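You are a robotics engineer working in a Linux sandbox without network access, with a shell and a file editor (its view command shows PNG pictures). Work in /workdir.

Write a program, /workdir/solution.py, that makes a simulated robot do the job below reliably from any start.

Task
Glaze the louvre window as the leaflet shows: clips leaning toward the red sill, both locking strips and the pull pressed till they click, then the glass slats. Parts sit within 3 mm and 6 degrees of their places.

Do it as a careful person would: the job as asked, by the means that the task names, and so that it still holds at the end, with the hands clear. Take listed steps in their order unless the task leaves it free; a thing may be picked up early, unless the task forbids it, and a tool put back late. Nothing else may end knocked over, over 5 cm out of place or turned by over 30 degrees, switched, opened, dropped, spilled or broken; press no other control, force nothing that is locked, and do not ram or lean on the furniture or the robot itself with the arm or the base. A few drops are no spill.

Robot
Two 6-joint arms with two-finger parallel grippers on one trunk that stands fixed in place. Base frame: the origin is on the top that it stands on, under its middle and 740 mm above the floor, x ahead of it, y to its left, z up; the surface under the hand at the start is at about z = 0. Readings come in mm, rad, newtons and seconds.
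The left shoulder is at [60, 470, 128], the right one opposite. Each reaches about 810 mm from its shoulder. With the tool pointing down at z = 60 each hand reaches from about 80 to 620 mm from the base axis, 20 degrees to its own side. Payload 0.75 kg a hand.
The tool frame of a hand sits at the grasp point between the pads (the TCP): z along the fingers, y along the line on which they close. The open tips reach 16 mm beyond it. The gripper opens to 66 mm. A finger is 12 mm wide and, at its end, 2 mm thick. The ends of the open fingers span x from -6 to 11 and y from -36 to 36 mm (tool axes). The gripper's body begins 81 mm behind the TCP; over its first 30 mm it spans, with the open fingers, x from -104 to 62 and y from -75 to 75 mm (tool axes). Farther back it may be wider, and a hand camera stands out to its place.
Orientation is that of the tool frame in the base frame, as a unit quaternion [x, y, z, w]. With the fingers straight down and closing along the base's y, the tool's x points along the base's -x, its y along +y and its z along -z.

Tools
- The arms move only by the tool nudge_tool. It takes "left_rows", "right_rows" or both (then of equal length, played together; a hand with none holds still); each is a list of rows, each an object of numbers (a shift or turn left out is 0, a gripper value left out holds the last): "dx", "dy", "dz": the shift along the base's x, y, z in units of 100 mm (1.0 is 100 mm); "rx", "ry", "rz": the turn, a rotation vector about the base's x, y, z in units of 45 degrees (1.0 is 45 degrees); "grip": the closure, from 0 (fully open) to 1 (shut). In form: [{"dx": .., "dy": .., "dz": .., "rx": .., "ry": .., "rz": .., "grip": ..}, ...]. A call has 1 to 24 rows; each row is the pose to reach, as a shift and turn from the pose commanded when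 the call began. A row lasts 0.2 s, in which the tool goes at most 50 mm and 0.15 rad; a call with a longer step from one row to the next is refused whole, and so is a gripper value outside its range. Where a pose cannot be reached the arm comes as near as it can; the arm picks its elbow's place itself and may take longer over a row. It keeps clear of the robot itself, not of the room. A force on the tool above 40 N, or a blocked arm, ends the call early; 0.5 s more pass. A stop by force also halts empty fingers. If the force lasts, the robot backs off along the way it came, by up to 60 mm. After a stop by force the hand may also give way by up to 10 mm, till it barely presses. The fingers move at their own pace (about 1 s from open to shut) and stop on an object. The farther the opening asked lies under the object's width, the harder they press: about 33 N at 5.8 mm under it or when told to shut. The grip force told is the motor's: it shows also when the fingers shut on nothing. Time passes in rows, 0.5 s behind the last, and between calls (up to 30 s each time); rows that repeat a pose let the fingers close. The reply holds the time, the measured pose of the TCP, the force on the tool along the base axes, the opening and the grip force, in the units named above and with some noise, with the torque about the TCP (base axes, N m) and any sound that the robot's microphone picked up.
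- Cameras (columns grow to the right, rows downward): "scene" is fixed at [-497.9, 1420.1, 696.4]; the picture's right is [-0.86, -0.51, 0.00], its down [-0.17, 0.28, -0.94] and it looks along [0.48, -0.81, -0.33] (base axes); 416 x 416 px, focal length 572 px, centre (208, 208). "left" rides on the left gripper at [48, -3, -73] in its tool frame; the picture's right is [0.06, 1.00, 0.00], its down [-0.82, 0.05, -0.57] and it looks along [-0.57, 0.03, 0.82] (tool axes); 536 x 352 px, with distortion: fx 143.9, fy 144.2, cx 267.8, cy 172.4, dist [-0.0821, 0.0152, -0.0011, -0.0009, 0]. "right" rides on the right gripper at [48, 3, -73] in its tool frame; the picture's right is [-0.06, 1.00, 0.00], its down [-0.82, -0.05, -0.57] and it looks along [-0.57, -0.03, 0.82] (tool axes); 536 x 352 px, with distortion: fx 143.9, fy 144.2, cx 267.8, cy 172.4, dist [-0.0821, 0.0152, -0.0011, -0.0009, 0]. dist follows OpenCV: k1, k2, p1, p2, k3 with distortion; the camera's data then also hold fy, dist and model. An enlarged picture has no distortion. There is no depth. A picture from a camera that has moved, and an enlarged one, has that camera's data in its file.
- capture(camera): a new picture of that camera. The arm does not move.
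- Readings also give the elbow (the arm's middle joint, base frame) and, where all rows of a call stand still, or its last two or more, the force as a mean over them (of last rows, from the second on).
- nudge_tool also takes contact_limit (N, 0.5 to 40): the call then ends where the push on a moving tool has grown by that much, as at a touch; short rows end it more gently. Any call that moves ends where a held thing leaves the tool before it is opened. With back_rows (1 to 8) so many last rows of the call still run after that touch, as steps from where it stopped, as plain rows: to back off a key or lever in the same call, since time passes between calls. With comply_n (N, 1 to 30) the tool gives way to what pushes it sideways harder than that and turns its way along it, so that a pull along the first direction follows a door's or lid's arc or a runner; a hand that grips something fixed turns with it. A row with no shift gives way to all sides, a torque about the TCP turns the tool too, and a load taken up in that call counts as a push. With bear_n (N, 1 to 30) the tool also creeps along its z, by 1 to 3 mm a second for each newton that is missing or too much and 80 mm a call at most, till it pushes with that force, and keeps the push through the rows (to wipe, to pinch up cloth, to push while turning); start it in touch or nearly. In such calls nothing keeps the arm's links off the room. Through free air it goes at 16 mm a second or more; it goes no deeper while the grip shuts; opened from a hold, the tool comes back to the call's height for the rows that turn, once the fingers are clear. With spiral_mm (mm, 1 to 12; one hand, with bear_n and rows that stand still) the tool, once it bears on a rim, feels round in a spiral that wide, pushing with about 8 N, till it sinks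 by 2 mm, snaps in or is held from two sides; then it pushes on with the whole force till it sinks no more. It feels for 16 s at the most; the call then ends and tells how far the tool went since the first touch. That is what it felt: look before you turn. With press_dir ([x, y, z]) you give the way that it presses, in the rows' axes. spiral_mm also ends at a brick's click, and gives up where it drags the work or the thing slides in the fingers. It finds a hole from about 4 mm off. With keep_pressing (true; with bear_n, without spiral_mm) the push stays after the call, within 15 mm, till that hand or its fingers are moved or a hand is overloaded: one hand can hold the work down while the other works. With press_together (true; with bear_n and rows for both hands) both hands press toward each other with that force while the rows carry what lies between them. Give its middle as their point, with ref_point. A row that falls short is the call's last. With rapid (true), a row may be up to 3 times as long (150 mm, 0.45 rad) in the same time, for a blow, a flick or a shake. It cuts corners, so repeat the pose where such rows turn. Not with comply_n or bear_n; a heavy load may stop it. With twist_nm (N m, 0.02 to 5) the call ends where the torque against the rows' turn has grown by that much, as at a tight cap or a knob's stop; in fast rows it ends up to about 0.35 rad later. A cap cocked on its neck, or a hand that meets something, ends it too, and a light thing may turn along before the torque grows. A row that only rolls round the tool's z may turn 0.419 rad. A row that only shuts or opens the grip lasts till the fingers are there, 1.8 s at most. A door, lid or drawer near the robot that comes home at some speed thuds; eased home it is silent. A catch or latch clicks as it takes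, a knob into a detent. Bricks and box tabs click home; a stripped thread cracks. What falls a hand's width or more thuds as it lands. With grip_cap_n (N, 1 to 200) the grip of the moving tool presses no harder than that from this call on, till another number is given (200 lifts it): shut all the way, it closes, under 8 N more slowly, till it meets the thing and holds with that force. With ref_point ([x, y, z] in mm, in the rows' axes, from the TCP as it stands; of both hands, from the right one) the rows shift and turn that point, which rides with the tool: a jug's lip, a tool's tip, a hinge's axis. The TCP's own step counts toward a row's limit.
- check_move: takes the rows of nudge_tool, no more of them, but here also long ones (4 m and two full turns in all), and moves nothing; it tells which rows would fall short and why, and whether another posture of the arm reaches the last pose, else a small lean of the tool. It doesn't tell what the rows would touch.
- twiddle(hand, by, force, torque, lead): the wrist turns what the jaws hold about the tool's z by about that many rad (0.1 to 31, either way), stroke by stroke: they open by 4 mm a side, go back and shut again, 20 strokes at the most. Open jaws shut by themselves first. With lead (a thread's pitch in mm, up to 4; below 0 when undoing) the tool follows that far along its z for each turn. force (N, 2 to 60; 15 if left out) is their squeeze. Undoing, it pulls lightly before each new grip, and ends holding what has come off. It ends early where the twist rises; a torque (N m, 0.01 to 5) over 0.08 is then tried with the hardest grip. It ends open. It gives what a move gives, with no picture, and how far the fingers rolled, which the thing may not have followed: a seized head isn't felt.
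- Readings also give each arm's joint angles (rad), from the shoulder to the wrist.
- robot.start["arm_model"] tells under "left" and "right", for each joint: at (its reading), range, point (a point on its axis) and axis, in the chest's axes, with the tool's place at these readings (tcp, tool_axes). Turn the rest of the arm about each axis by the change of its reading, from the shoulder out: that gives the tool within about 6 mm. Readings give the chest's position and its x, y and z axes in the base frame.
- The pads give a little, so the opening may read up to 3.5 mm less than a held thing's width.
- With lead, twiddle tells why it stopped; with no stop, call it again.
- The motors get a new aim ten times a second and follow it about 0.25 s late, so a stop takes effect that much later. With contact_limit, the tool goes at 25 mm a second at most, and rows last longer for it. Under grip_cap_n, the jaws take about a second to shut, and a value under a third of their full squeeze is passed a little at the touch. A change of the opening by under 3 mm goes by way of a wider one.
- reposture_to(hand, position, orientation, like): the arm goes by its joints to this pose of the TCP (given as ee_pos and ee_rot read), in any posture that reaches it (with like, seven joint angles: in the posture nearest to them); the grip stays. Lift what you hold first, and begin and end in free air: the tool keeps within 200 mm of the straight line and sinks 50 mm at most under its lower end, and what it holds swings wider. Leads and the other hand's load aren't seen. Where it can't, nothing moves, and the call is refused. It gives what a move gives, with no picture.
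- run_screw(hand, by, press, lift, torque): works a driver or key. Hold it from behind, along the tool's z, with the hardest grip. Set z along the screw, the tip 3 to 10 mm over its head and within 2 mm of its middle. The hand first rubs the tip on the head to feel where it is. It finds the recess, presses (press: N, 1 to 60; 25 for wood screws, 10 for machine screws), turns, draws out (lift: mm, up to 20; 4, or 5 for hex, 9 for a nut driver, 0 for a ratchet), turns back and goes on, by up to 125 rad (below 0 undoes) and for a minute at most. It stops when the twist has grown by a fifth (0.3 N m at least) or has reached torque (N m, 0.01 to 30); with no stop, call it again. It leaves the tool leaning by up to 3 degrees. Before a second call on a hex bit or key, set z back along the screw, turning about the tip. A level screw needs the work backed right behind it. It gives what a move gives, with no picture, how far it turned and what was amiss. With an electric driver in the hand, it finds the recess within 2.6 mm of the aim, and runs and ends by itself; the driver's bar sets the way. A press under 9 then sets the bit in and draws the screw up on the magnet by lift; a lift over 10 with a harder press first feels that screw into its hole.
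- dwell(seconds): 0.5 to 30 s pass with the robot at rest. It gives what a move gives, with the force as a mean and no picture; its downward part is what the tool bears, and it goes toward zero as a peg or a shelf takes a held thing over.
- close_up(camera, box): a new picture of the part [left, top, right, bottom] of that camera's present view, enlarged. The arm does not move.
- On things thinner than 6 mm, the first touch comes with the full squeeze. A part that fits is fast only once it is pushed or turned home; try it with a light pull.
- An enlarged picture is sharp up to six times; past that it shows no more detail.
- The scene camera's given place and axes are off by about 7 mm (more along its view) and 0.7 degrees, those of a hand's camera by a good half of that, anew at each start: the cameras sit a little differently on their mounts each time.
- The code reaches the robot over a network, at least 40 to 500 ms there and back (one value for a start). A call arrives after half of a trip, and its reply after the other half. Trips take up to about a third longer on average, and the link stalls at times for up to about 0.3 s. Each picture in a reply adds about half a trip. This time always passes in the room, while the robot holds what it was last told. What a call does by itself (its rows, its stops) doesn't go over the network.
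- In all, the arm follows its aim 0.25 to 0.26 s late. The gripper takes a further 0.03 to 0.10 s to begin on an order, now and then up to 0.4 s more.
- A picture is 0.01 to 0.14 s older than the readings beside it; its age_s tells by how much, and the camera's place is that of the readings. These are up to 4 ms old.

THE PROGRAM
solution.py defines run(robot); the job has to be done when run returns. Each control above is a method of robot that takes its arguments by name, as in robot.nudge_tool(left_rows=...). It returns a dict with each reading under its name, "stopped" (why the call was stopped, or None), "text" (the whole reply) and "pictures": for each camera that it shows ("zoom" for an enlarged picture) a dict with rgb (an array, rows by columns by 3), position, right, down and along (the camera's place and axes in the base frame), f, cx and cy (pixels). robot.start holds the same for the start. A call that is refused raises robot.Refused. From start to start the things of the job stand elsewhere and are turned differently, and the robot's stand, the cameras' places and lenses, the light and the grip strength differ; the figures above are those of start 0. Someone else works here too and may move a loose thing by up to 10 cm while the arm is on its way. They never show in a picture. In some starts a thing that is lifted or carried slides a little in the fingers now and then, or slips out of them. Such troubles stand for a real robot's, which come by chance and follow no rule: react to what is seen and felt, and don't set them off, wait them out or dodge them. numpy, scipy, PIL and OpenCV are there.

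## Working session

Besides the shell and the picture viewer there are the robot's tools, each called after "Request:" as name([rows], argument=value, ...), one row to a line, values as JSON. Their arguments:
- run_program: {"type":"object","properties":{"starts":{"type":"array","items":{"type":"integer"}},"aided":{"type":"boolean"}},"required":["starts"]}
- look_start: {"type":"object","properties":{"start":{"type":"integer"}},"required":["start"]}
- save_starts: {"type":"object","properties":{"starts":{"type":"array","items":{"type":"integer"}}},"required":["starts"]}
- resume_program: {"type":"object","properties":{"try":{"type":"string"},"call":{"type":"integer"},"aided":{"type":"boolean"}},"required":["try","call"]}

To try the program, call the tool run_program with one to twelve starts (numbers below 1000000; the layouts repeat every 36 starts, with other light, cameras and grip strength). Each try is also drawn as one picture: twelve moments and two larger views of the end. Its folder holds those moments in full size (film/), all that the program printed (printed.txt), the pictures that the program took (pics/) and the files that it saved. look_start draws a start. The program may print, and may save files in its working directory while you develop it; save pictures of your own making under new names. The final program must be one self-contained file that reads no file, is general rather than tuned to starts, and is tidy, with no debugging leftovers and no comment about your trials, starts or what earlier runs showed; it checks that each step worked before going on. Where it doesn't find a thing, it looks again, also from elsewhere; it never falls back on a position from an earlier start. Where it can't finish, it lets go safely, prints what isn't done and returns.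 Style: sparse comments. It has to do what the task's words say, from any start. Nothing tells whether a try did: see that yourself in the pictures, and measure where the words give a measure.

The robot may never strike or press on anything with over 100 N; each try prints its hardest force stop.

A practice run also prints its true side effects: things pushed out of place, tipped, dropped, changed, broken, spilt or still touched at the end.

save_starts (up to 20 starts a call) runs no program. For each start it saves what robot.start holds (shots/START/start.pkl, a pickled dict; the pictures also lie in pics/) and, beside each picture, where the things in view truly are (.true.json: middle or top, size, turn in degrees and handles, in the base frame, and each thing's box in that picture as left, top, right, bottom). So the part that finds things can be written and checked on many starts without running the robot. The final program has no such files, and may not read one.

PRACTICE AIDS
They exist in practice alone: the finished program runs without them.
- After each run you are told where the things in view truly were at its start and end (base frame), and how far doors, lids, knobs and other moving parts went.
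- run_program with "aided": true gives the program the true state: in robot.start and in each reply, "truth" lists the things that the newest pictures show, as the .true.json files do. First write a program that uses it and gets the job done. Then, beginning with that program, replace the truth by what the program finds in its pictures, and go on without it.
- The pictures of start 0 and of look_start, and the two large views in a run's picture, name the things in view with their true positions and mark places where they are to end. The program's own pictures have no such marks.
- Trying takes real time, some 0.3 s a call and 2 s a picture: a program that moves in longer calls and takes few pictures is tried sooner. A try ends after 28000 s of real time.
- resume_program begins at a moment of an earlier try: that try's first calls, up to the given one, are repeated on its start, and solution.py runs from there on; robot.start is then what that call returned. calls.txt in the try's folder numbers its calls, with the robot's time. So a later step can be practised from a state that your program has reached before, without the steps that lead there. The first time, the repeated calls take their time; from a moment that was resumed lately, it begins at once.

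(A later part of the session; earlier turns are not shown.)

```bash
cd /workdir; cat src/i_job.py
```

```text
# ---------------------------------------------------------------- handling parts

ATTEMPTS = 12


def squared(grip, planned):
    """The grip after the pads have centred the part and turned its faces to theirs."""
    centre = apply(grip @ inv(planned), PAD)
    turn = twist(np.r_[0, 0, 0, np.cross(grip[:3, :3] @ planned[1, :3], (0, 1, 0))])
    return shift(centre[0], 0, centre[2]) @ turn @ shift(*-centre) @ grip


class Job(Scene):
    """Picks the parts up, passes them from hand to hand and sets them in."""

    @property
    def holder(self):
        return next((arm for arm in self.arms if arm.held), None)

    def approach(self, arm, part, grip, opening):
        """Go to the standoff and measure the part from there; a long one also from beside it."""
        kind, shots, bodies = part.kind, [], self.bodies()
        standoff = part.T @ inv(grip) @ shift(z=-STANDOFF)
        peeks = arm.solve(standoff @ shift(y=np.array([-35, 35, -20, 20])))
        room = np.minimum(arm.room(peeks, bodies, opening), 10)
        if kind.long and room.max() > 4:
            arm.go(peeks[room.argmax()], bodies, opening)
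            shots.append(self.rig.snap(arm, part.corners(8)))
            arm.glide(standoff, step=10)
        else:
            arm.go(arm.solve(standoff), bodies, opening)
        shots.append(self.rig.snap(arm, part.corners(8)))
        for doubt in (kind.doubt(3, 1.5 if kind.long else 3), kind.doubt(6, 5)):
            T, quality, _ = fit(kind.solid, part.T, shots, doubt, loose=spread(.15, .05) if kind.long else None,
                                bodies=self.bodies(part), starts=100)
            if quality > (FAIR_FIT if part is self.carried else GOOD_FIT):
                part.T = T
                return
        raise Trouble(f'the {kind.name} is not where it was')

    def grasp(self, arm, part, grip, width):
        """Move in from the standoff and shut the fingers on the part."""
        name, tool = part.kind.name, part.T @ inv(grip)
        arm.way_out, opening = tool @ shift(z=-STANDOFF), arm.width
        arm.glide(tool @ shift(z=-24), step=8)
        arm.settle(tool @ shift(z=-15), PAD, (opening - width) / 8, 3)
        arm.glide(tool, step=3, free=False)
        if norm(apply(arm.tool(), PAD) - apply(tool, PAD)) > 2.5:
            arm.glide(tool @ shift(z=1), free=False)
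        if norm(apply(arm.tool(), PAD) - apply(tool, PAD)) > 4:
            raise Trouble(f'the fingers met something at the {name}')
        held = squared(inv(arm.tool()) @ part.T, grip)
        arm.fingers(0)
        LOG('   width %.1f of %.1f' % (arm.width, width))
        if not max(width * .6 - 1, 2) < arm.width < width + 2.5:
            arm.fingers(opening)
            raise Trouble(f'the fingers did not close on the {name}')
        arm.held, arm.way_out, self.carried = (part.kind, held), None, part

    def check_grip(self, arm, shots):
        """Measure how the part sits in the hand."""
        (kind, grip), part, tool = arm.held, self.carried, arm.tool()
        loose = spread(.15, .05) if len(shots) > 1 else None
        for doubt in (spread((2, 1, 2), (1, 2.5, 1)), spread((5, 1.5, 5), (3, 9, 3))):
            T, quality, _ = fit(kind.solid, tool @ grip, shots, doubt, tool @ shift(*PAD), loose,
                                bodies=self.bodies(), starts=100)
            if quality > GOOD_FIT:
                arm.held, part.T = (kind, inv(tool) @ T), T
                return
        raise Trouble(f'the {kind.name} is not made out in the hand')

    def glance(self, arm):
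        """Check the grip with the hand's own camera, which sees a long part only edge on."""
        part = self.carried
        part.T = arm.tool() @ arm.held[1]
        if arm.width < min(part.kind.widths) / 2:
            raise Trouble(f'the {part.kind.name} has slipped out')
        if not part.kind.long:
            self.check_grip(arm, [self.rig.snap(arm, part.corners(8))])

    def examine(self, arm):
        """Find the grip anew with both cameras."""
        part = self.carried
        part.T = arm.tool() @ arm.held[1]
        side, reach = arm.tool()[:3, 1], 110 + part.kind.solid.radius
        shots = [self.view(arm.other, part.points(), reach, lambda toward: -2 * abs(toward @ side), part, part.corners(30)),
                 self.rig.snap(arm, part.corners(30))]
        tool = arm.tool()
        swivels = tool @ shift(*PAD) @ ry([0, -12, 12, -25, 25, -45, 45]) @ shift(*-PAD) @ arm.held[1]
        quality, T = max((fit(part.kind.solid, guess, shots, spread((5, 1.5, 5), (2, 6, 2)), tool @ shift(*PAD),
                              spread(.7, .2), bodies=self.bodies(), starts=100)[1::-1] for guess in swivels),
                         key=lambda found: found[0])
        LOG('   examine %.2f' % quality, D6(part.T, T), 'pic', len(PICS)); [keep('examine %.2f' % quality, shot, [(part.kind.solid, T)]) for shot in shots]
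        if quality < GOOD_FIT:
            raise Trouble(f'the {part.kind.name} is not made out in the hand')
        arm.held, part.T = (part.kind, inv(tool) @ T), T

    def pick(self, plan):
        """Take up the handiest loose part of the plan's kind."""
        def loose():
            return [part for part in self.parts if part.kind is plan.kind and part.place is None]

        if not loose():
            for arm in self.arms:
                self.park(arm)
            self.list_parts(self.look_round(self.bodies(), 30))
        if not loose():
            raise Trouble(f'no {plan.kind.name} is in sight')
        part = min(loose(), key=lambda part: min(plan.first(part.T, self.bodies(part))[0], 30) + 6 * part.tries)
        part.tries += 1
        self.locate(part)
        cost, *choice = plan.first(part.T, self.bodies(part))
        LOG('   plan %.1f' % cost, *([choice[0].name, apply(inv(choice[1]), PAD).round(), inv(choice[1])[:3, 2], *choice[2:]] if choice else []))
        arm, grip, width, opening = choice or snatching(self.arms, part.kind, part.T, self.bodies(part))
        self.park(arm.other, arm.solve(part.T @ inv(grip)))
        self.approach(arm, part, grip, opening)
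        self.grasp(arm, part, grip, width)
        part.home = part.T
        up = part.T[:3, 2] * np.sign(part.T[2, 2]) * 70 if part.kind is SLAT else (0, 0, 50)
        arm.way_out = shift(*up) @ arm.tool()
        arm.back_off()
        if cost == np.inf and part.kind is not SLAT:
            self.lay_down(arm)
            part.tries = -1
            raise Trouble(f'the {part.kind.name} had to be moved into the open')
        self.glance(arm)

    def hand_over(self, giver, grip, width):
        taker, part = giver.other, self.carried
        give = meeting(giver, grip, width, self.bodies())
        self.park(taker, give)
        giver.go(give, self.bodies())
        self.glance(giver)
        self.approach(taker, part, grip, width + PICK_PLAY)
        self.grasp(taker, part, grip, width)
        self.release(giver, STANDOFF)
        self.park(giver)
        self.glance(taker)

    def release(self, arm, back):
        arm.held, arm.way_out = None, arm.tool() @ shift(z=-back)
        arm.fingers(arm.width + PLACE_PLAY + 1)
        arm.back_off()

    def bring(self, plan):
        """Pass the carried part between the hands till one can set it in; gives the turn in which it goes in."""
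        plan.least -= 3
        for done in range(4):
            arm, options = self.holder, []
            while len(options) < 3 and all(cost > len(options) * HANDOVER_COST + 1.5 for cost, _ in options):
                (cost,), (choice,) = plan.onward(arm, arm.held[1][None], np.array([arm.width + 1]), len(options))
                options.append((cost + 3 * done * len(options), choice))
            hops = np.argmin([cost for cost, _ in options])
            cost, choice = options[hops]
            LOG('   bring', arm.name, np.array([c for c, _ in options]))
            if cost == np.inf:
                break
            if not hops:
                return choice
            self.hand_over(arm, *choice)
        self.lay_down(self.holder)
        raise Trouble(f'the {plan.kind.name} was not held so that it could go in')

    def watch(self, arm, part, goal):
        """Put the free camera where it sees the part and its place from the side."""
        kind, holder = part.kind, arm.other
        part.T = holder.tool() @ holder.held[1]
        tips = apply(goal @ shift(z=kind.travel), kind.tips)
        points = np.r_[part.points()[::2], np.resize(tips, (20, 3)) + RNG.normal(size=(20, 3)) * (3, 3, 0) + (0, 0, 3)]
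        across = unit(tips[0] - tips[1]) if kind.long else unit((holder.tool() @ holder.mount)[:3, 3] - tips[0])
        for last in (False, False, True):
            try:
                arm.go(arm.viewpoint(points, 110 + kind.solid.radius, self.bodies(),
                                     lambda toward: 3 * abs(toward[:, 2] - .6) + 2.5 * abs(toward @ across),
                                     self.bodies()), self.bodies(), OPEN)
                return
            except Trouble:
                if last:
                    raise

    def insert(self, arm, k, turn):
        """Set the carried part into its place and press it home."""
        rig, part, (kind, place) = self.rig, self.carried, PLACES[k]
        low, high = kind.solid.low - 12, kind.solid.high + (12, 12, 21 + kind.travel)

        def above(up, change=np.eye(4)):
            return rig.frame @ place @ shift(z=up) @ change @ turn @ inv(arm.held[1])

        def heights():
            """How far each tip still is above its seat."""
            return apply(inv(rig.frame @ place) @ arm.tool() @ arm.held[1] @ inv(turn), kind.tips)[:, 2] - kind.tips[:, 2]

        def look():
            part.T = arm.tool() @ arm.held[1]
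            shots = [rig.snap(each, box(*zip(low, high), rig.frame @ place)) for each in (arm.other, arm)]
            self.sight(shots, part)
            self.check_grip(arm, shots)
            LOG('   tips', (apply(inv(rig.frame @ place) @ part.T @ inv(turn), kind.tips) - kind.tips).round(1).tolist())

        def push(depth):
            down = -(rig.frame @ place)[:3, 2] * (heights().mean() + depth)
            arm.glide(shift(*down) @ arm.tool(), step=2.5, free=False)
            LOG('   heights', heights())

        self.park(arm.other, arm.solve(above(kind.aloft)))
        arm.go(arm.solve(above(kind.aloft)), self.bodies())
        part.T, clicks = arm.tool() @ arm.held[1], rig.clicks
        if not self.frame_fresh:
            self.sight([rig.snap(arm)], part)
        arm.way_out, self.frame_fresh = above(kind.aloft), False
        arm.glide(above(kind.travel + 30), above(kind.travel + 10), step=9)
        self.watch(arm.other, part, rig.frame @ place)
        for attempt in range(5):
            look()
            if kind is SLAT:
                entered = self.enter_slat(arm, above, (-1) ** attempt)
            else:
                entered = self.enter_peg(arm, above, heights, kind, apply(arm.held[1] @ inv(turn), kind.tips))
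            if entered and kind.long:
                look()
                entered = heights().max() < (56 if kind is SLAT else kind.travel - 2.2)
            if entered:
                for depth in (3, 8, 14, 20, 26) if kind.clicks else (3, 8):
                    if rig.clicks > clicks if kind.clicks else heights().mean() < (3 if kind is SLAT else 1.5):
                        break
                    push(depth)
                part.locked = kind.clicks and rig.clicks > clicks
                if part.locked or heights().max() < 4:
                    arm.glide(arm.tool(), free=False)
                    part.T, part.place, self.carried = arm.tool() @ arm.held[1], k, None
                    return self.release(arm, 35)
            arm.glide(shift(*(rig.frame @ place)[:3, 2] * (kind.travel + 10 - heights().min())) @ arm.tool(), free=False)
        self.frame_lost = True
        raise Trouble(f'the {kind.name} does not go in')

    @staticmethod
    def enter_peg(arm, above, heights, kind, tips):
        """Lower the tips into their holes; where they land on the rim, feel round for them."""
        arm.glide(above(kind.travel + 6), step=2)
        arm.settle(above(kind.travel + 2.5), tips, 1, 3)
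        arm.glide(above(kind.travel - 5), step=1.5, free=False)
        LOG('   heights', heights())
        if heights().max() > kind.travel - (4 if kind.long else 2.5):
            steps = np.arange(1, 23)
            wiggle = shift(*(1.3 + steps / 8) * [np.cos(steps * .75), np.sin(steps * .75)]) @ rz(.6 * kind.long * np.sin(steps * .5))
            arm.glide(*above(kind.travel - 5, wiggle), above(kind.travel - 5), step=9, free=False)
            LOG('   wiggled', heights())
        return heights().max() < kind.travel - 1.5

    @staticmethod
    def enter_slat(arm, above, end):
        """Dip one corner into its clip, slide it against the web, then lower the other."""
        def tilted(x, up, degrees):
            return above(up, shift(116 * end + x * end, 0, -45) @ ry(degrees * end) @ shift(-116 * end, 0, 45))

        arm.glide(tilted(-5, 78, 4))
        arm.settle(tilted(-5, 72, 4), PAD, 1.2, 2)
        arm.glide(tilted(-5, 53, 4), tilted(3, 52, 4), tilted(2.5, 51, 0), tilted(0, 46, 0), step=2, free=False)
        return True

    def inspect(self, part, arms=()):
        """See that the part sits in its place, first from where these arms are; else it counts as loose."""
        kind, place = PLACES[part.place]
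        for _ in range(3):
            shots = [self.rig.snap(arm, part.corners(30)) for arm in arms] or [
                self.view(arm, part.points(), 130 + kind.solid.radius, lambda toward: 3 * abs(toward[:, 2] - .75),
                          part, part.corners(30)) for arm in self.arms]
            self.sight(shots, part)
            goal = min(self.rig.frame @ place @ kind.seat @ kind.turns, key=lambda T: angle(T, part.T))
            T, quality, _ = fit(kind.solid, goal, shots, kind.doubt(2, 2), loose=spread(.15, .05), bodies=self.bodies(part))
            off, arms = norm(apply(T, kind.solid.middle) - apply(goal, kind.solid.middle)), ()
            LOG('END', part.place, '%.2f off %.1f apart %.1f turned %.1f' % (quality, off, kind.apart(T, goal), angle(T, goal)), D6(goal, T), part.locked, 'pic', len(PICS)); [keep('end %.2f' % quality, shot, [(kind.solid, T)]) for shot in shots]
            if quality > FAIR_FIT and off < 3 and kind.apart(T, goal) < 6:
                return
        if not part.locked:
            part.T, part.place, part.tries = T, None, -9
            raise Trouble(f'the {kind.name} does not sit in its place')

    def lay_down(self, arm):
        """Put a slat back in its rack, and any other part on a free spot of the table."""
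        (kind, grip), part, n = arm.held, self.carried, 4000
        upright = twist(RNG.normal(size=(n, 6)) * (0, 0, 0, .4, .4, 0)) @ DOWN @ grip
        lying = rz(RNG.uniform(0, 360, n)) @ np.where(RNG.random((n, 1, 1)) < .5, part.home, upright)
        lying[:, :3, 3] = 0
        lying[:, :2, 3] = RNG.choice(self.spots, n) - apply(lying, kind.centre)[:, :2]
        lying[:, 2, 3] = 2 - apply(lying, kind.solid.corners)[..., 2].min(1)
        gap = clearance(apply(lying, kind.balls[:, :3]) * (1, 1, 0), 35, self.bodies() + FIXTURES, -999)
        reach = norm(apply(lying, kind.centre) - shoulder(arm.side) * (1, 1, 0), axis=1)
        cost = apply(lying, kind.centre)[:, 2] / 4 + abs(reach - 390) / 80 - gap / 10 + np.where(gap > -15, 0, np.inf)
        best = np.argsort(cost)[:400]
        lying, cost = lying[best], cost[best]
        if kind is SLAT:
            lying, cost = np.r_[shift(z=1) @ part.home @ kind.turns, lying], np.r_[np.full(len(kind.turns), -50), cost]
        tools = lying @ inv(grip)
        rows = np.stack([tools, shift(z=70) @ tools, tools @ shift(z=-35)], 1)
        cost += rate(arm, rows, np.full(len(rows), round(arm.width + PLACE_PLAY)), self.bodies(), -1)
        if cost.min() == np.inf:
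            raise Trouble(f'there is no room to lay the {kind.name} down')
        tool, lifted, _ = rows[cost.argmin()]
        self.park(arm.other, arm.solve(lifted))
        arm.go(arm.solve(lifted), self.bodies())
        arm.glide(tool, free=False)
        part.T, self.carried = arm.tool() @ grip, None
        self.release(arm, 35)

    def recover(self):
        """Get the hands clear and learn what is held and where the frame is."""
        self.rig.call('dwell', seconds=1)
        for arm in sorted(self.arms, key=lambda arm: arm.held is not None):
            if arm.held and arm.width < 2:
                self.carried.T, arm.held = arm.tool() @ arm.held[1], None
                with suppress(Trouble):
                    arm.fingers(8)
            arm.back_off()
        if self.carried and not self.holder:
            dropped, self.carried = self.carried, None
            self.search(dropped)
        if self.frame_lost:
            arm = self.holder.other if self.holder else self.arms[0]
            self.park(arm.other)
            points = apply(self.rig.frame, lathe(((220, 40), (100, 40)), 8))
            shots = [self.view(arm, points, 380, lambda toward: 4 * abs(toward[:, 2] - .9) + toward @ side, None)
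                     for side in apply(rz([0, 120, 240]), (1, 0, 0))]
            self.rig.find_frame(shots, self.fitted())
            self.frame_lost, self.frame_fresh = False, True
        if self.holder:
            self.examine(self.holder)

    def fill(self, k):
        """Bring a part into the k-th place, trying again after any trouble."""
        kind, place = PLACES[k]
        for attempt in range(ATTEMPTS):
            try:
                if attempt:
                    self.recover()
                for part in self.parts:
                    if part.place == k:
                        return self.inspect(part)
                if not self.carried:
                    self.pick(Plan(self.arms, kind, self.rig.frame @ place, self.bodies()))
                turn = self.bring(Plan(self.arms, kind, self.rig.frame @ place, self.bodies()))
                arm, part = self.holder, self.carried
                self.insert(arm, k, turn)
                return self.inspect(part, (arm.other, arm))
            except Trouble:
                if attempt == ATTEMPTS - 1:
                    raise

    def finish(self):
        """Lay down what is still held and move both hands away."""
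        steps = [arm.back_off for arm in self.arms] + [lambda: self.holder and self.lay_down(self.holder)]
        for step in steps + [lambda arm=arm: self.park(arm) for arm in self.arms]:
            try:
                step()
            except Trouble as trouble:
                print(trouble)


def run(robot):
    job, done = Job(robot), 0
    try:
        job.take_stock()
        for done in range(len(PLACES)):
            job.fill(done)
        print('The window is glazed.')
    except Trouble as trouble:
        print(f'Stopped: {trouble}. Not fitted:', ', '.join(kind.name for kind, _ in PLACES[done:]))
    job.finish()
```

```bash
cd /workdir; cat src/a_geo.py src/b_shapes.py src/c_kinds.py
```

```text
"""Glazes the louvre window: six clips, two locking strips, the pull, three slats."""
import re
from contextlib import suppress
from copy import copy
from functools import lru_cache
from itertools import product

import cv2
import numpy as np
from scipy.spatial import ConvexHull
from scipy.spatial.transform import Rotation

cv2.setNumThreads(1)
RNG = np.random.default_rng(0)
norm = np.linalg.norm


class Trouble(Exception):
    """A step did not work; it may be tried again."""


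# ---------------------------------------------------------------- geometry (mm, rad)

def unit(v):
    v = np.asarray(v, float)
    return v / np.maximum(norm(v, axis=-1, keepdims=True), 1e-12)


def pose(R=np.eye(3), p=(0, 0, 0)):
    R, p = np.asarray(R, float), np.asarray(p, float)
    T = np.zeros(np.broadcast_shapes(R.shape[:-2], p.shape[:-1]) + (4, 4))
    T[..., :3, :3], T[..., :3, 3], T[..., 3, 3] = R, p, 1
    return T


def shift(x=0, y=0, z=0):
    return pose(p=np.stack(np.broadcast_arrays(x, y, z), -1))


def spin(axis, angle):
    T = np.tile(np.eye(4), np.shape(angle) + (1, 1))
    i, j = (axis + 1) % 3, (axis + 2) % 3
    T[..., i, i] = T[..., j, j] = np.cos(angle)
    T[..., j, i] = np.sin(angle)
    T[..., i, j] = -T[..., j, i]
    return T


def rx(degrees):
    return spin(0, np.radians(degrees))


def ry(degrees):
    return spin(1, np.radians(degrees))


def rz(degrees):
    return spin(2, np.radians(degrees))


def inv(T):
    R = np.swapaxes(T[..., :3, :3], -1, -2)
    return pose(R, -(R @ T[..., :3, 3:])[..., 0])


def apply(T, points):
    points = np.asarray(points, float)
    offset = T[..., :3, 3] if points.ndim == 1 else T[..., None, :3, 3]
    return points @ np.swapaxes(T[..., :3, :3], -1, -2) + offset


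def twist(x):
    x = np.array(x, float)
    R = Rotation.from_rotvec(x[..., 3:].reshape(-1, 3)).as_matrix()
    return pose(R.reshape(x.shape[:-1] + (3, 3)), x[..., :3])


def untwist(T):
    w = Rotation.from_matrix(T[..., :3, :3].reshape(-1, 3, 3)).as_rotvec()
    return np.concatenate([T[..., :3, 3], w.reshape(T.shape[:-2] + (3,))], -1)


def adjoint(T, cov):
    """A pose's covariance, restated in the axes that T is given in."""
    R = T[:3, :3]
    A = np.block([[R, np.cross(T[:3, 3], R.T).T], [np.zeros((3, 3)), R]])
    return A @ cov @ A.T


def angle(A, B):
    trace = (A[..., :3, :3] * B[..., :3, :3]).sum((-1, -2))
    return np.degrees(np.arccos(np.clip((trace - 1) / 2, -1, 1)))


def axes_along(z):
    z = unit(z)
    x = unit(np.cross(np.where(abs(z[..., :1]) < .9, [1, 0, 0], [0, 1, 0]), z))
    return pose(np.stack([x, np.cross(z, x), z], -1))


def spread(mm, degrees):
    """Standard deviations of a pose: three shifts, three turns."""
    return np.r_[np.ones(3) * mm, np.ones(3) * np.radians(degrees)]


DOWN = ry(180)

# ---------------------------------------------------------------- arm kinematics

LINKS = np.array([(0, 0, 0), (0, 0, 0), (59.55, 0, 300), (0, 0, 200), (0, 0, 100), (0, 0, 0)])
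AXES = (2, 1, 1, 2, 1, 2)
WRIST_TO_TCP = 199.8
LOWEST = np.array([-2.6, -1.3, .42, -2.95, .2, -2.97])
HIGHEST = np.array([2.6, 1.16, 2.95, 2.95, 2.12, 2.97])
MASSES = ((1, .79, (20, 0, 210)), (2, .32, (0, 0, 105)), (3, .41, (0, 0, 55)),
          (4, .12, (0, 0, 45)), (5, .75, (-12, 0, 110)))


def shoulder(side):
    return np.array([60., 470 * side, 128])


def chain(side, q):
    """Frames of the six joints and of the tool."""
    T, frames = pose(p=shoulder(side)), []
    for k in range(6):
        joint = spin(AXES[k], q[..., k])
        joint[..., :3, 3] = LINKS[k]
        T = T @ joint
        frames.append(T)
    return np.stack(frames + [T @ shift(z=WRIST_TO_TCP)], -3)


def forward(side, q):
    return chain(side, q)[..., 6, :, :]


def inverse(side, T):
    w = T[..., :3, 3] - WRIST_TO_TCP * T[..., :3, 2] - shoulder(side)
    upper, lower, kink = np.hypot(59.55, 300), 300, np.arctan2(59.55, 300)
    bend = np.arccos(np.clip(((w * w).sum(-1) - upper ** 2 - lower ** 2) / (2 * upper * lower), -1, 1))
    q1 = np.arctan2(w[..., 1], w[..., 0])
    q2 = (np.arctan2(np.hypot(w[..., 0], w[..., 1]), w[..., 2]) - kink
          - np.arctan2(lower * np.sin(bend), upper + lower * np.cos(bend)))
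    q3 = bend + kink
    M = np.swapaxes(spin(2, q1) @ spin(1, q2 + q3), -1, -2)[..., :3, :3] @ T[..., :3, :3]
    return np.stack([q1, q2, q3, np.arctan2(M[..., 1, 2], M[..., 0, 2]),
                     np.arccos(np.clip(M[..., 2, 2], -1, 1)), np.arctan2(M[..., 2, 1], -M[..., 2, 0])], -1)


def slack(q):
    """Least distance of a posture from the joint limits."""
    return np.minimum(q - LOWEST, HIGHEST - q).min(-1)


def jacobian(side, q):
    F = chain(side, q)
    axes = np.array([F[k, :3, AXES[k]] for k in range(6)])
    return np.c_[np.cross(axes, F[6, :3, 3] - F[:6, :3, 3]), axes].T


def gravity(side, q, load=0.):
    """Torque (N m) of the arm's weight and its load about each joint."""
    F, torque = chain(side, q), np.zeros(q.shape)
    for link, mass, centre in MASSES + ((6, load, (0, 0, 35)),):
        at = apply(F[..., link, :, :], centre)
        for k in range(1, min(link, 5) + 1):
            arm, axis = at - F[..., k, :3, 3], F[..., k, :3, AXES[k]]
            torque[..., k] += 9.81e-3 * mass * (arm[..., 0] * axis[..., 1] - arm[..., 1] * axis[..., 0])
    return torque


# ---------------------------------------------------------------- shapes

def box(x, y, z, T=np.eye(4)):
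    return apply(T, list(product(x, y, z)))


def lathe(profile, sides=20):
    """Convex body of revolution about z from (radius, height) pairs."""
    a = np.arange(sides) * 2 * np.pi / sides
    return np.concatenate([np.c_[r * np.cos(a), r * np.sin(a), np.full(sides, z)] for r, z in profile])


class Solid:
    """A union of convex pieces; with a step, also sample points along its edges."""

    def __init__(self, pieces, step=None, marks=()):
        self.pieces = [np.asarray(p, float) for p in pieces]
        hulls = [ConvexHull(p) for p in self.pieces]
        faces = [np.unique(h.equations.round(4), axis=0) for h in hulls]
        self.planes = np.array([np.resize(f, (max(map(len, faces)), 4)) for f in faces])
        self.corners = np.concatenate(self.pieces)
        self.low, self.high = self.corners.min(0), self.corners.max(0)
        self.middle, self.radius = (self.low + self.high) / 2, norm(self.high - self.low) / 2
        if step:
            edges = [(*h.points[np.intersect1d(h.simplices[i], h.simplices[j])], *h.equations[[i, j], :3])
                     for h in hulls for i, row in enumerate(h.neighbors) for j in row
                     if i < j and h.equations[i, :3] @ h.equations[j, :3] < .999]
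            samples = self.sample(edges, step)
            at, _, one, two = samples
            dot = (one * two).sum(1, keepdims=True)
            probes = (one + two, one * 1.5 - two * (.5 + dot), two * 1.5 - one * (.5 + dot))
            samples = samples[:, np.all([self.distance(at + .1 * unit(p)) > 0 for p in probes], 0)]
            self.sharp = (samples[2] * samples[3]).sum(1) < .8
            if len(marks):
                samples = np.concatenate([samples, self.sample(marks, step / 3)], 1)
                self.sharp = np.r_[self.sharp, np.ones(samples.shape[1] - len(self.sharp), bool)]
            self.at, self.tangent, *self.normals = samples

    @staticmethod
    def sample(edges, step):
        rows = []
        for a, b, one, two in edges:
            n = max(1, round(norm(b - a) / step))
            rows += [(a + (b - a) * (k + .5) / n, unit(b - a), one, two) for k in range(n)]
        return np.swapaxes(np.array(rows, float), 0, 1)

    def heights(self, points):
        flat = self.planes.reshape(-1, 4)
        return (flat[:, :3] @ points.T + flat[:, 3:]).reshape(self.planes.shape[:2] + (len(points),))

    def distance(self, points):
        return self.heights(points).max(1).min(0)

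    def hides(self, points, eye):
        """Which points are hidden from the eye."""
        ray = eye - points
        t = np.clip(((self.middle - points) * ray).sum(1) / (ray * ray).sum(1), 0, 1)
        near = norm(points + t[:, None] * ray - self.middle, axis=1) < self.radius
        a, b = self.heights(points[near]), self.heights(eye[None])
        t = a / (a - b + 1e-12)
        enter, leave = np.where(a > 0, t, 0).max(1), np.where(b > 0, t, 1).min(1)
        near[near] = ((enter < leave) & ~((a > 0) & (b > 0)).any(1)).any(0)
        return near


def joined(bodies):
    """One solid made of several (solid, pose) pairs, without the edges at which they meet."""
    whole, samples, sharp = Solid([apply(T, piece) for solid, T in bodies for piece in solid.pieces]), [], []
    for solid, T in bodies:
        at, keep = apply(T, solid.at), np.ones(len(solid.at), bool)
        for other, place in bodies:
            keep &= (place is T) | (other.distance(apply(inv(place), at)) > 1.2)
        samples.append(np.r_[[at], np.array([solid.tangent, *solid.normals]) @ T[:3, :3].T][:, keep])
        sharp.append(solid.sharp[keep])
    whole.at, whole.tangent, *whole.normals = np.concatenate(samples, 1)
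    whole.sharp = np.concatenate(sharp)
    return whole


def outline(points, z):
    up = np.array([0, 0, 1.])
    points = [np.array([*p, z], float) for p in points]
    return [(a, b, up, up) for a, b in zip(points, points[1:])]


FRAME_TOP = 40
SLOT_Y = (-54, 21, 96)
STRIP_X, STRIP_Y, PEG_Y = 134.4, 6, 120
PULL_HOLE = (0, -123.4)


def make_frame():
    pieces = [box((-156, 156), (-146, -134), (0, 40)), box((-120, 120), (-134, -112), (0, 40)),
              box((-120, 120), (124, 146), (0, 40))]
    circle = np.c_[np.cos(np.arange(13) * np.pi / 6), np.sin(np.arange(13) * np.pi / 6)]
    slot = np.array([(120, -3.2), (126, -3.2), (126, -7.15), (134.3, -7.15), (134.3, 7.15), (126, 7.15),
                     (126, 3.2), (120, 3.2)])
    marks = outline(4.1 * circle + PULL_HOLE, FRAME_TOP)
    for s in (-1, 1):
        pieces.append(box((120 * s, 147.7 * s), (-134, 146), (0, 40)))
        inward = np.array([-s, 0, 0.])
        for y in SLOT_Y:
            lines = outline(slot * (s, 1) + (0, y), FRAME_TOP)
            marks += lines[:2] + lines[5:] if (s, y) == (1, SLOT_Y[1]) else lines  # one slot shows only its neck
            marks += [(*box([120 * s], [y + side], (22, 40)), inward, inward) for side in (-3.2, 3.2)]
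        for y in (-PEG_Y, PEG_Y):
            marks += outline(3.2 * circle + (s * STRIP_X, STRIP_Y + y), FRAME_TOP)
    return Solid(pieces, 4, marks)


def make_clip(s):
    """Origin: foot of the channel, on the back of its web; s = 1 has the groove toward +x."""
    lean = rx(30)
    pieces = [box((0, 2.6), (-7, 7), (0, 64), lean), box((0, 15), (-7, 7), (0, 4), lean),
              box((-5.7, 1.8), (-11, -5), (-2, 18)),
              np.r_[box((-13.8, -5.7), (-14.95, -1.05), (-2.7, 18)), box((-12.6, -6.9), (-13.7, -2.3), (-4,))]]
    for side in (-1, 1):
        pieces.append(np.r_[box((0, 15), (3 * side, 7 * side), (0, 64), lean),
                            box((0, 15), (5.8 * side, 7 * side), (72,), lean)])
    return Solid([p * (s, 1, 1) for p in pieces], 1.5)


FRAME = make_frame()
FRAME_FACE = Solid([p * (1, 1, .01) + (0, 0, .99 * FRAME_TOP) for p in FRAME.pieces[1:]], 4)
TRAY = Solid([box((-100, 100), (-65, 65), (0, 4))]
             + [box((x - 13, x + 13), (39 * s, 55 * s), (4, 24)) for x in (-70, 0, 70) for s in (-1, 1)], 4)
STRIP_RACK = Solid([box((85 * s, 95 * s), (-45, 45), (0, 14)) for s in (-1, 1)] + [box((-85, 85), (-5, 5), (0, 4))], 3)
PULL_RACK = Solid([box((-20, 20), (-20, 20), (0, 12))], 3)
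SLAT_RACK = Solid([box((70 * s, 94 * s), (-87, 87), (0, 36)) for s in (-1, 1)] + [box((-70, 70), (-5, 5), (0, 4))], 4)
BOARD = Solid([box((-210, 210), (0, 4), (0, 297), shift(z=8) @ rx(-30))], 6)
LEAFLET = Solid([np.r_[BOARD.corners, box((-210, 210), (0, 194), (0,))]])


@lru_cache
def hand_solid(width):
    """What the hand hides from a camera, in the tool's frame."""
    finger = [(x, y, z) for x, z, ys in ((-2, 16.5, (-.2, 2)), (9, 16.5, (-.2, 2)), (20, -33, (4, 21)),
                                         (23, -53, (5, 24)), (-27, -53, (6, 24))) for y in ys]
    knuckle = [(x, y, z) for y in (5.5, 26)
               for x, z in ((20, -34), (28, -44), (31, -50), (31, -57), (27, -62), (-27, -62), (-27, -50))]
    carriage = [(x, y, z) for x in (-22, 22) for y, z in ((7, -60), (28, -60), (7, -82), (44, -82))]
    pieces = [(np.array(p) + (0, width / 2, 0)) * (1, s, 1) for p in (finger, knuckle, carriage) for s in (-1, 1)]
    return Solid(pieces + [box((-32, 26), (-75, 75), (-150, -81)), box((-106, -32), (-23, 23), (-135, -90))])


def hand_balls(width):
    """Balls (x, y, z, radius) that fill the hand."""
    balls = []
    for z in (14, 9, 3, -5, -15, -28, -45, -65):
        back = 16 - z
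        inner, outer = .094 * back, min(1.5 + .39 * back, 26)
        r = max(2, .6 * (outer - inner))
        for x in np.linspace(max(-1.5 - .355 * back, -26) + r, 8.4 + (.21 if z > -40 else .3) * back - r, 3):
            balls += [(x, s * (width + inner + outer) / 2, z, r) for s in (-1, 1)]
    balls += [(x, y, -99, 19) for x in (-14, 10) for y in (-58, -29, 0, 29, 58)]
    balls += [(-85, -10, -112, 26), (-85, 10, -112, 26), (-48, 0, -125, 22), (0, -24, -135, 34), (0, 24, -135, 34)]
    return np.array(balls + [(0, 0, -175, 36), (53, 0, -81, 20)])


def clearance(centres, radii, bodies, floor=-2):
    """Least gap between each set of balls and the table or the given (solid, pose) pairs."""
    points = centres.reshape(-1, 3)
    radii = np.broadcast_to(radii, centres.shape[:-1]).ravel()
    gaps = points[:, 2] - radii - floor
    for solid, T in bodies:
        corners = apply(T, solid.corners)
        near = np.flatnonzero(points[:, 2] - radii < corners[:, 2].max() + 30)
        for k in (0, 1):
            at, reach = points[near, k], radii[near] + 30
            near = near[(at > corners[:, k].min() - reach) & (at < corners[:, k].max() + reach)]
        if len(near):
            gaps[near] = np.minimum(gaps[near], solid.distance(apply(inv(T), points[near])) - radii[near])
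    return np.minimum(gaps.reshape(centres.shape[:-1]).min(-1), 30)


def ball_gap(a, ra, b, rb):
    squares = (a * a).sum(-1)[..., :, None] + (b * b).sum(-1)[..., None, :] - 2 * a @ np.swapaxes(b, -1, -2)
    return (np.sqrt(np.maximum(squares, 0)) - ra[:, None] - rb).min((-1, -2))


FOOT = Solid([lathe(((118, 0), (120, 90), (96, 150), (50, 185)), 16), box((-220, 0), (-70, 70), (0, 90))])
POLE = Solid([lathe(((55, 0), (55, 90)), 8), box((-150, 40), (-35, 35), (0, 900))])
FIXTURES = [(FOOT, shift(60, 470)), (FOOT, shift(60, -470)), (POLE, shift())]
BASE = Solid([lathe(((108, 0), (108, 10)), 16), lathe(((78, 10), (78, 130)), 12), box((-220, 0), (-70, 70), (0, 80))])
STANDS = [(BASE, shift(60, 470)), (BASE, shift(60, -470)), (POLE, shift())]
SPHERE = lathe(((.5, -.87), (1, 0), (.5, .87)), 8)


# ---------------------------------------------------------------- the parts

PAD = np.array([3.45, 0, 11])


def pinches(closing, centres, width, cost=0., angles=range(0, 360, 15), depth=0):
    """Rows (pose of the part in the tool's frame, width, cost) for pinches along one axis of closing."""
    return [(shift(*PAD) @ shift(z=-depth) @ rz(flip) @ ry(a) @ inv(closing) @ shift(*-np.array(centre, float)), width, cost)
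            for centre in centres for a in angles for flip in (0, 180)]


class Kind:
    """A sort of part: its shape, its symmetries, the ways to hold it, and the tips that enter first.

    A bar-like part has a spine: its axes, its half length and its cross section. seat is how it
    settles in its place.
    """

    def __init__(self, name, solid, mass, grips, turns, tips, travel, spine=None, seat=np.eye(4)):
        self.name, self.solid, self.mass, self.turns = name, solid, mass, np.array(turns)
        self.tips, self.travel, self.long = np.array(tips, float), travel, len(tips) > 1
        self.spine, self.seat, self.aloft, self.clicks = spine, seat, max(travel + 40, 80), name in ('strip', 'pull')
        cloud = RNG.uniform(solid.low, solid.high, (12000, 3))
        cloud = cloud[solid.distance(cloud) < 0]
        self.centre = cloud.mean(0)
        centres = [cloud[0]]
        gaps = norm(cloud - cloud[0], axis=1)
        while gaps.max() > 7 and len(centres) < 45:
            centres.append(cloud[gaps.argmax()])
            gaps = np.minimum(gaps, norm(cloud - centres[-1], axis=1))
        self.balls = np.c_[centres, np.full(len(centres), gaps.max() * .6)]
        self.grips, self.widths, self.costs = self.usable(*map(np.array, zip(*grips)))
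        self.views = unit(RNG.normal(size=(300, 3)))
        self.patches, self.areas = [], []
        for axes in axes_along(self.views):
            cells = np.round(cloud @ axes[:3, :2] / (solid.radius / 20)) @ [1, 1000]
            filled = np.sort(np.unique(cells, return_index=True)[1])
            self.patches.append(cloud[np.resize(RNG.permutation(filled), 130)])
            self.areas.append(len(filled))
        self.patches, self.areas = np.float32(self.patches), np.array(self.areas) / np.mean(self.areas)

    def usable(self, grips, widths, costs):
        """Those of the grips in which the open hand is clear of the part."""
        keep = np.zeros(len(grips), bool)
        for width in np.unique(widths):
            balls, k = hand_balls(width + 8), widths == width
            keep[k] = clearance(apply(inv(grips[k]), balls[:, :3]), balls[:, 3], [(self.solid, np.eye(4))], -999) > 1
        return grips[keep], widths[keep], costs[keep]

    def rough_grips(self, T, n=9000):
        """Random pinches from above across the spine of a part at T, not square to its faces."""
        axes, half, section = self.spine
        roll, along, shallow = RNG.uniform(0, 2 * np.pi, n), RNG.uniform(-1, 1, n), RNG.uniform(0, 3, n)
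        grips = (shift(*PAD) @ shift(z=shallow) @ ry(RNG.uniform(0, 360, n)) @ spin(2, roll)
                 @ shift(z=half * along) @ inv(axes))
        widths = np.round(abs(np.c_[np.sin(roll), np.cos(roll)]) @ section)
        costs = (widths - min(section)) / 8 + shallow / 6 + along ** 2 / 2 + 2 * abs(grips[:, 2, :3] @ axes[:3, 2]) ** 4
        k = (T @ inv(grips))[:, 2, 2] < -.5
        return self.usable(grips[k], widths[k], costs[k])

    def apart(self, A, B):
        """How far (mm) the part's corners lie apart in two poses, symmetries aside."""
        corners = box(*zip(self.solid.low, self.solid.high))
        return norm(apply(A @ self.turns, corners) - apply(B, corners), axis=-1).max(-1).min()

    def doubt(self, mm, degrees):
        return spread(mm, degrees) * (1, 1, 1, 1, 1, 1 if len(self.turns) < 9 else 1e-3)


def clip_kind(colour, s):
    along = [apply(rx(30), (7.5 * s, 0, height)) for height in (14, 26, 38, 48, 58)]
    grips = (pinches(rx(30) @ rz(90), along[2:4], 15, angles=range(0, 360, 10))
             + pinches(rx(30) @ rz(90), along[2:4], 15, 1, depth=-3.5) + pinches(rx(30), along[2:4], 14, 1.5, depth=-3.5)
             + pinches(rx(30) @ rz(90), [along[1], along[4]], 15, .5) + pinches(rx(30), along, 14, .8))
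    return Kind(colour + ' clip', make_clip(s), .01, grips, [np.eye(4)], [(-8 * s, -8, -4)], 22,
                (rx(30) @ shift(7.5 * s, 0, 36), 30, (15, 14)), shift(0, .5, .3) @ rx(2) @ ry(1.2 * s) @ rz(-.7 * s))


def strip_kind():
    pegs = [lathe(((2, -8), (3, -6), (3, 1)), 12) + (0, y, 0) for y in (-PEG_Y, PEG_Y)]
    grips = pinches(rx(90), [(0, y, 6) for y in (0, 24)], 12, .5, (75, 90, 105, 255, 270, 285), 3)
    for y in range(0, 57, 7):
        grips += pinches(rz(90), [(0, y, 6)], 21, (y / 50) ** 2, range(0, 360, 10 if y else 15), -2)
    return Kind('strip', Solid([box((-10.2, 10.2), (-137.7, 137.7), (.3, 11.7))] + pegs, 2.5), .1, grips,
                rz([0, 180]), [(0, y, -8) for y in (-PEG_Y, PEG_Y)], 8,
                (shift(z=6) @ rx(90), 45, (20.4, 11.4)))


def pull_kind():
    profile = (((2.4, -9), (3.9, -7), (3.9, 1)), ((9, 0), (9, 3), (6, 6)), ((6, 6), (13, 13), (13, 22), (9, 26)))
    grips = (pinches(np.eye(4), [(0, 0, 17.5)], 26, angles=range(0, 181, 15))
             + pinches(np.eye(4), [(0, 0, -4)], 7.8, 1.5, range(0, 46, 15)))
    return Kind('pull', Solid([lathe(part, 32) for part in profile], 1.5), .06, grips,
                rz(np.arange(0, 360, 15)), [(0, 0, -9)], 9)


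def slat_kind():
    grips = [grip for x in (0, 12, 24) for grip in pinches(np.eye(4), [(x, 0, 27)], 5, x / 12, range(130, 231, 10))]
    return Kind('slat', Solid([box((-116, 116), (-2.5, 2.5), (-45, 45))], 3), .26, grips,
                [np.eye(4), rx(180), ry(180), rz(180)], [(x, 0, -45) for x in (-116, 116)], 68)


WHITE, BLACK = clip_kind('white', 1), clip_kind('black', -1)
STRIP, PULL, SLAT = strip_kind(), pull_kind(), slat_kind()

# Where each part ends, in the frame's axes, in the leaflet's order.
PLACES = ([(kind, shift(119.7 * s, y + 8, 22)) for kind, s in ((WHITE, -1), (BLACK, 1)) for y in SLOT_Y]
          + [(STRIP, shift(STRIP_X * s, STRIP_Y, FRAME_TOP)) for s in (-1, 1)]
          + [(PULL, shift(*PULL_HOLE, FRAME_TOP))]
          + [(SLAT, shift(0, y + 8.5, 22.3) @ rx(32.2) @ shift(z=49)) for y in SLOT_Y[::-1]])
```

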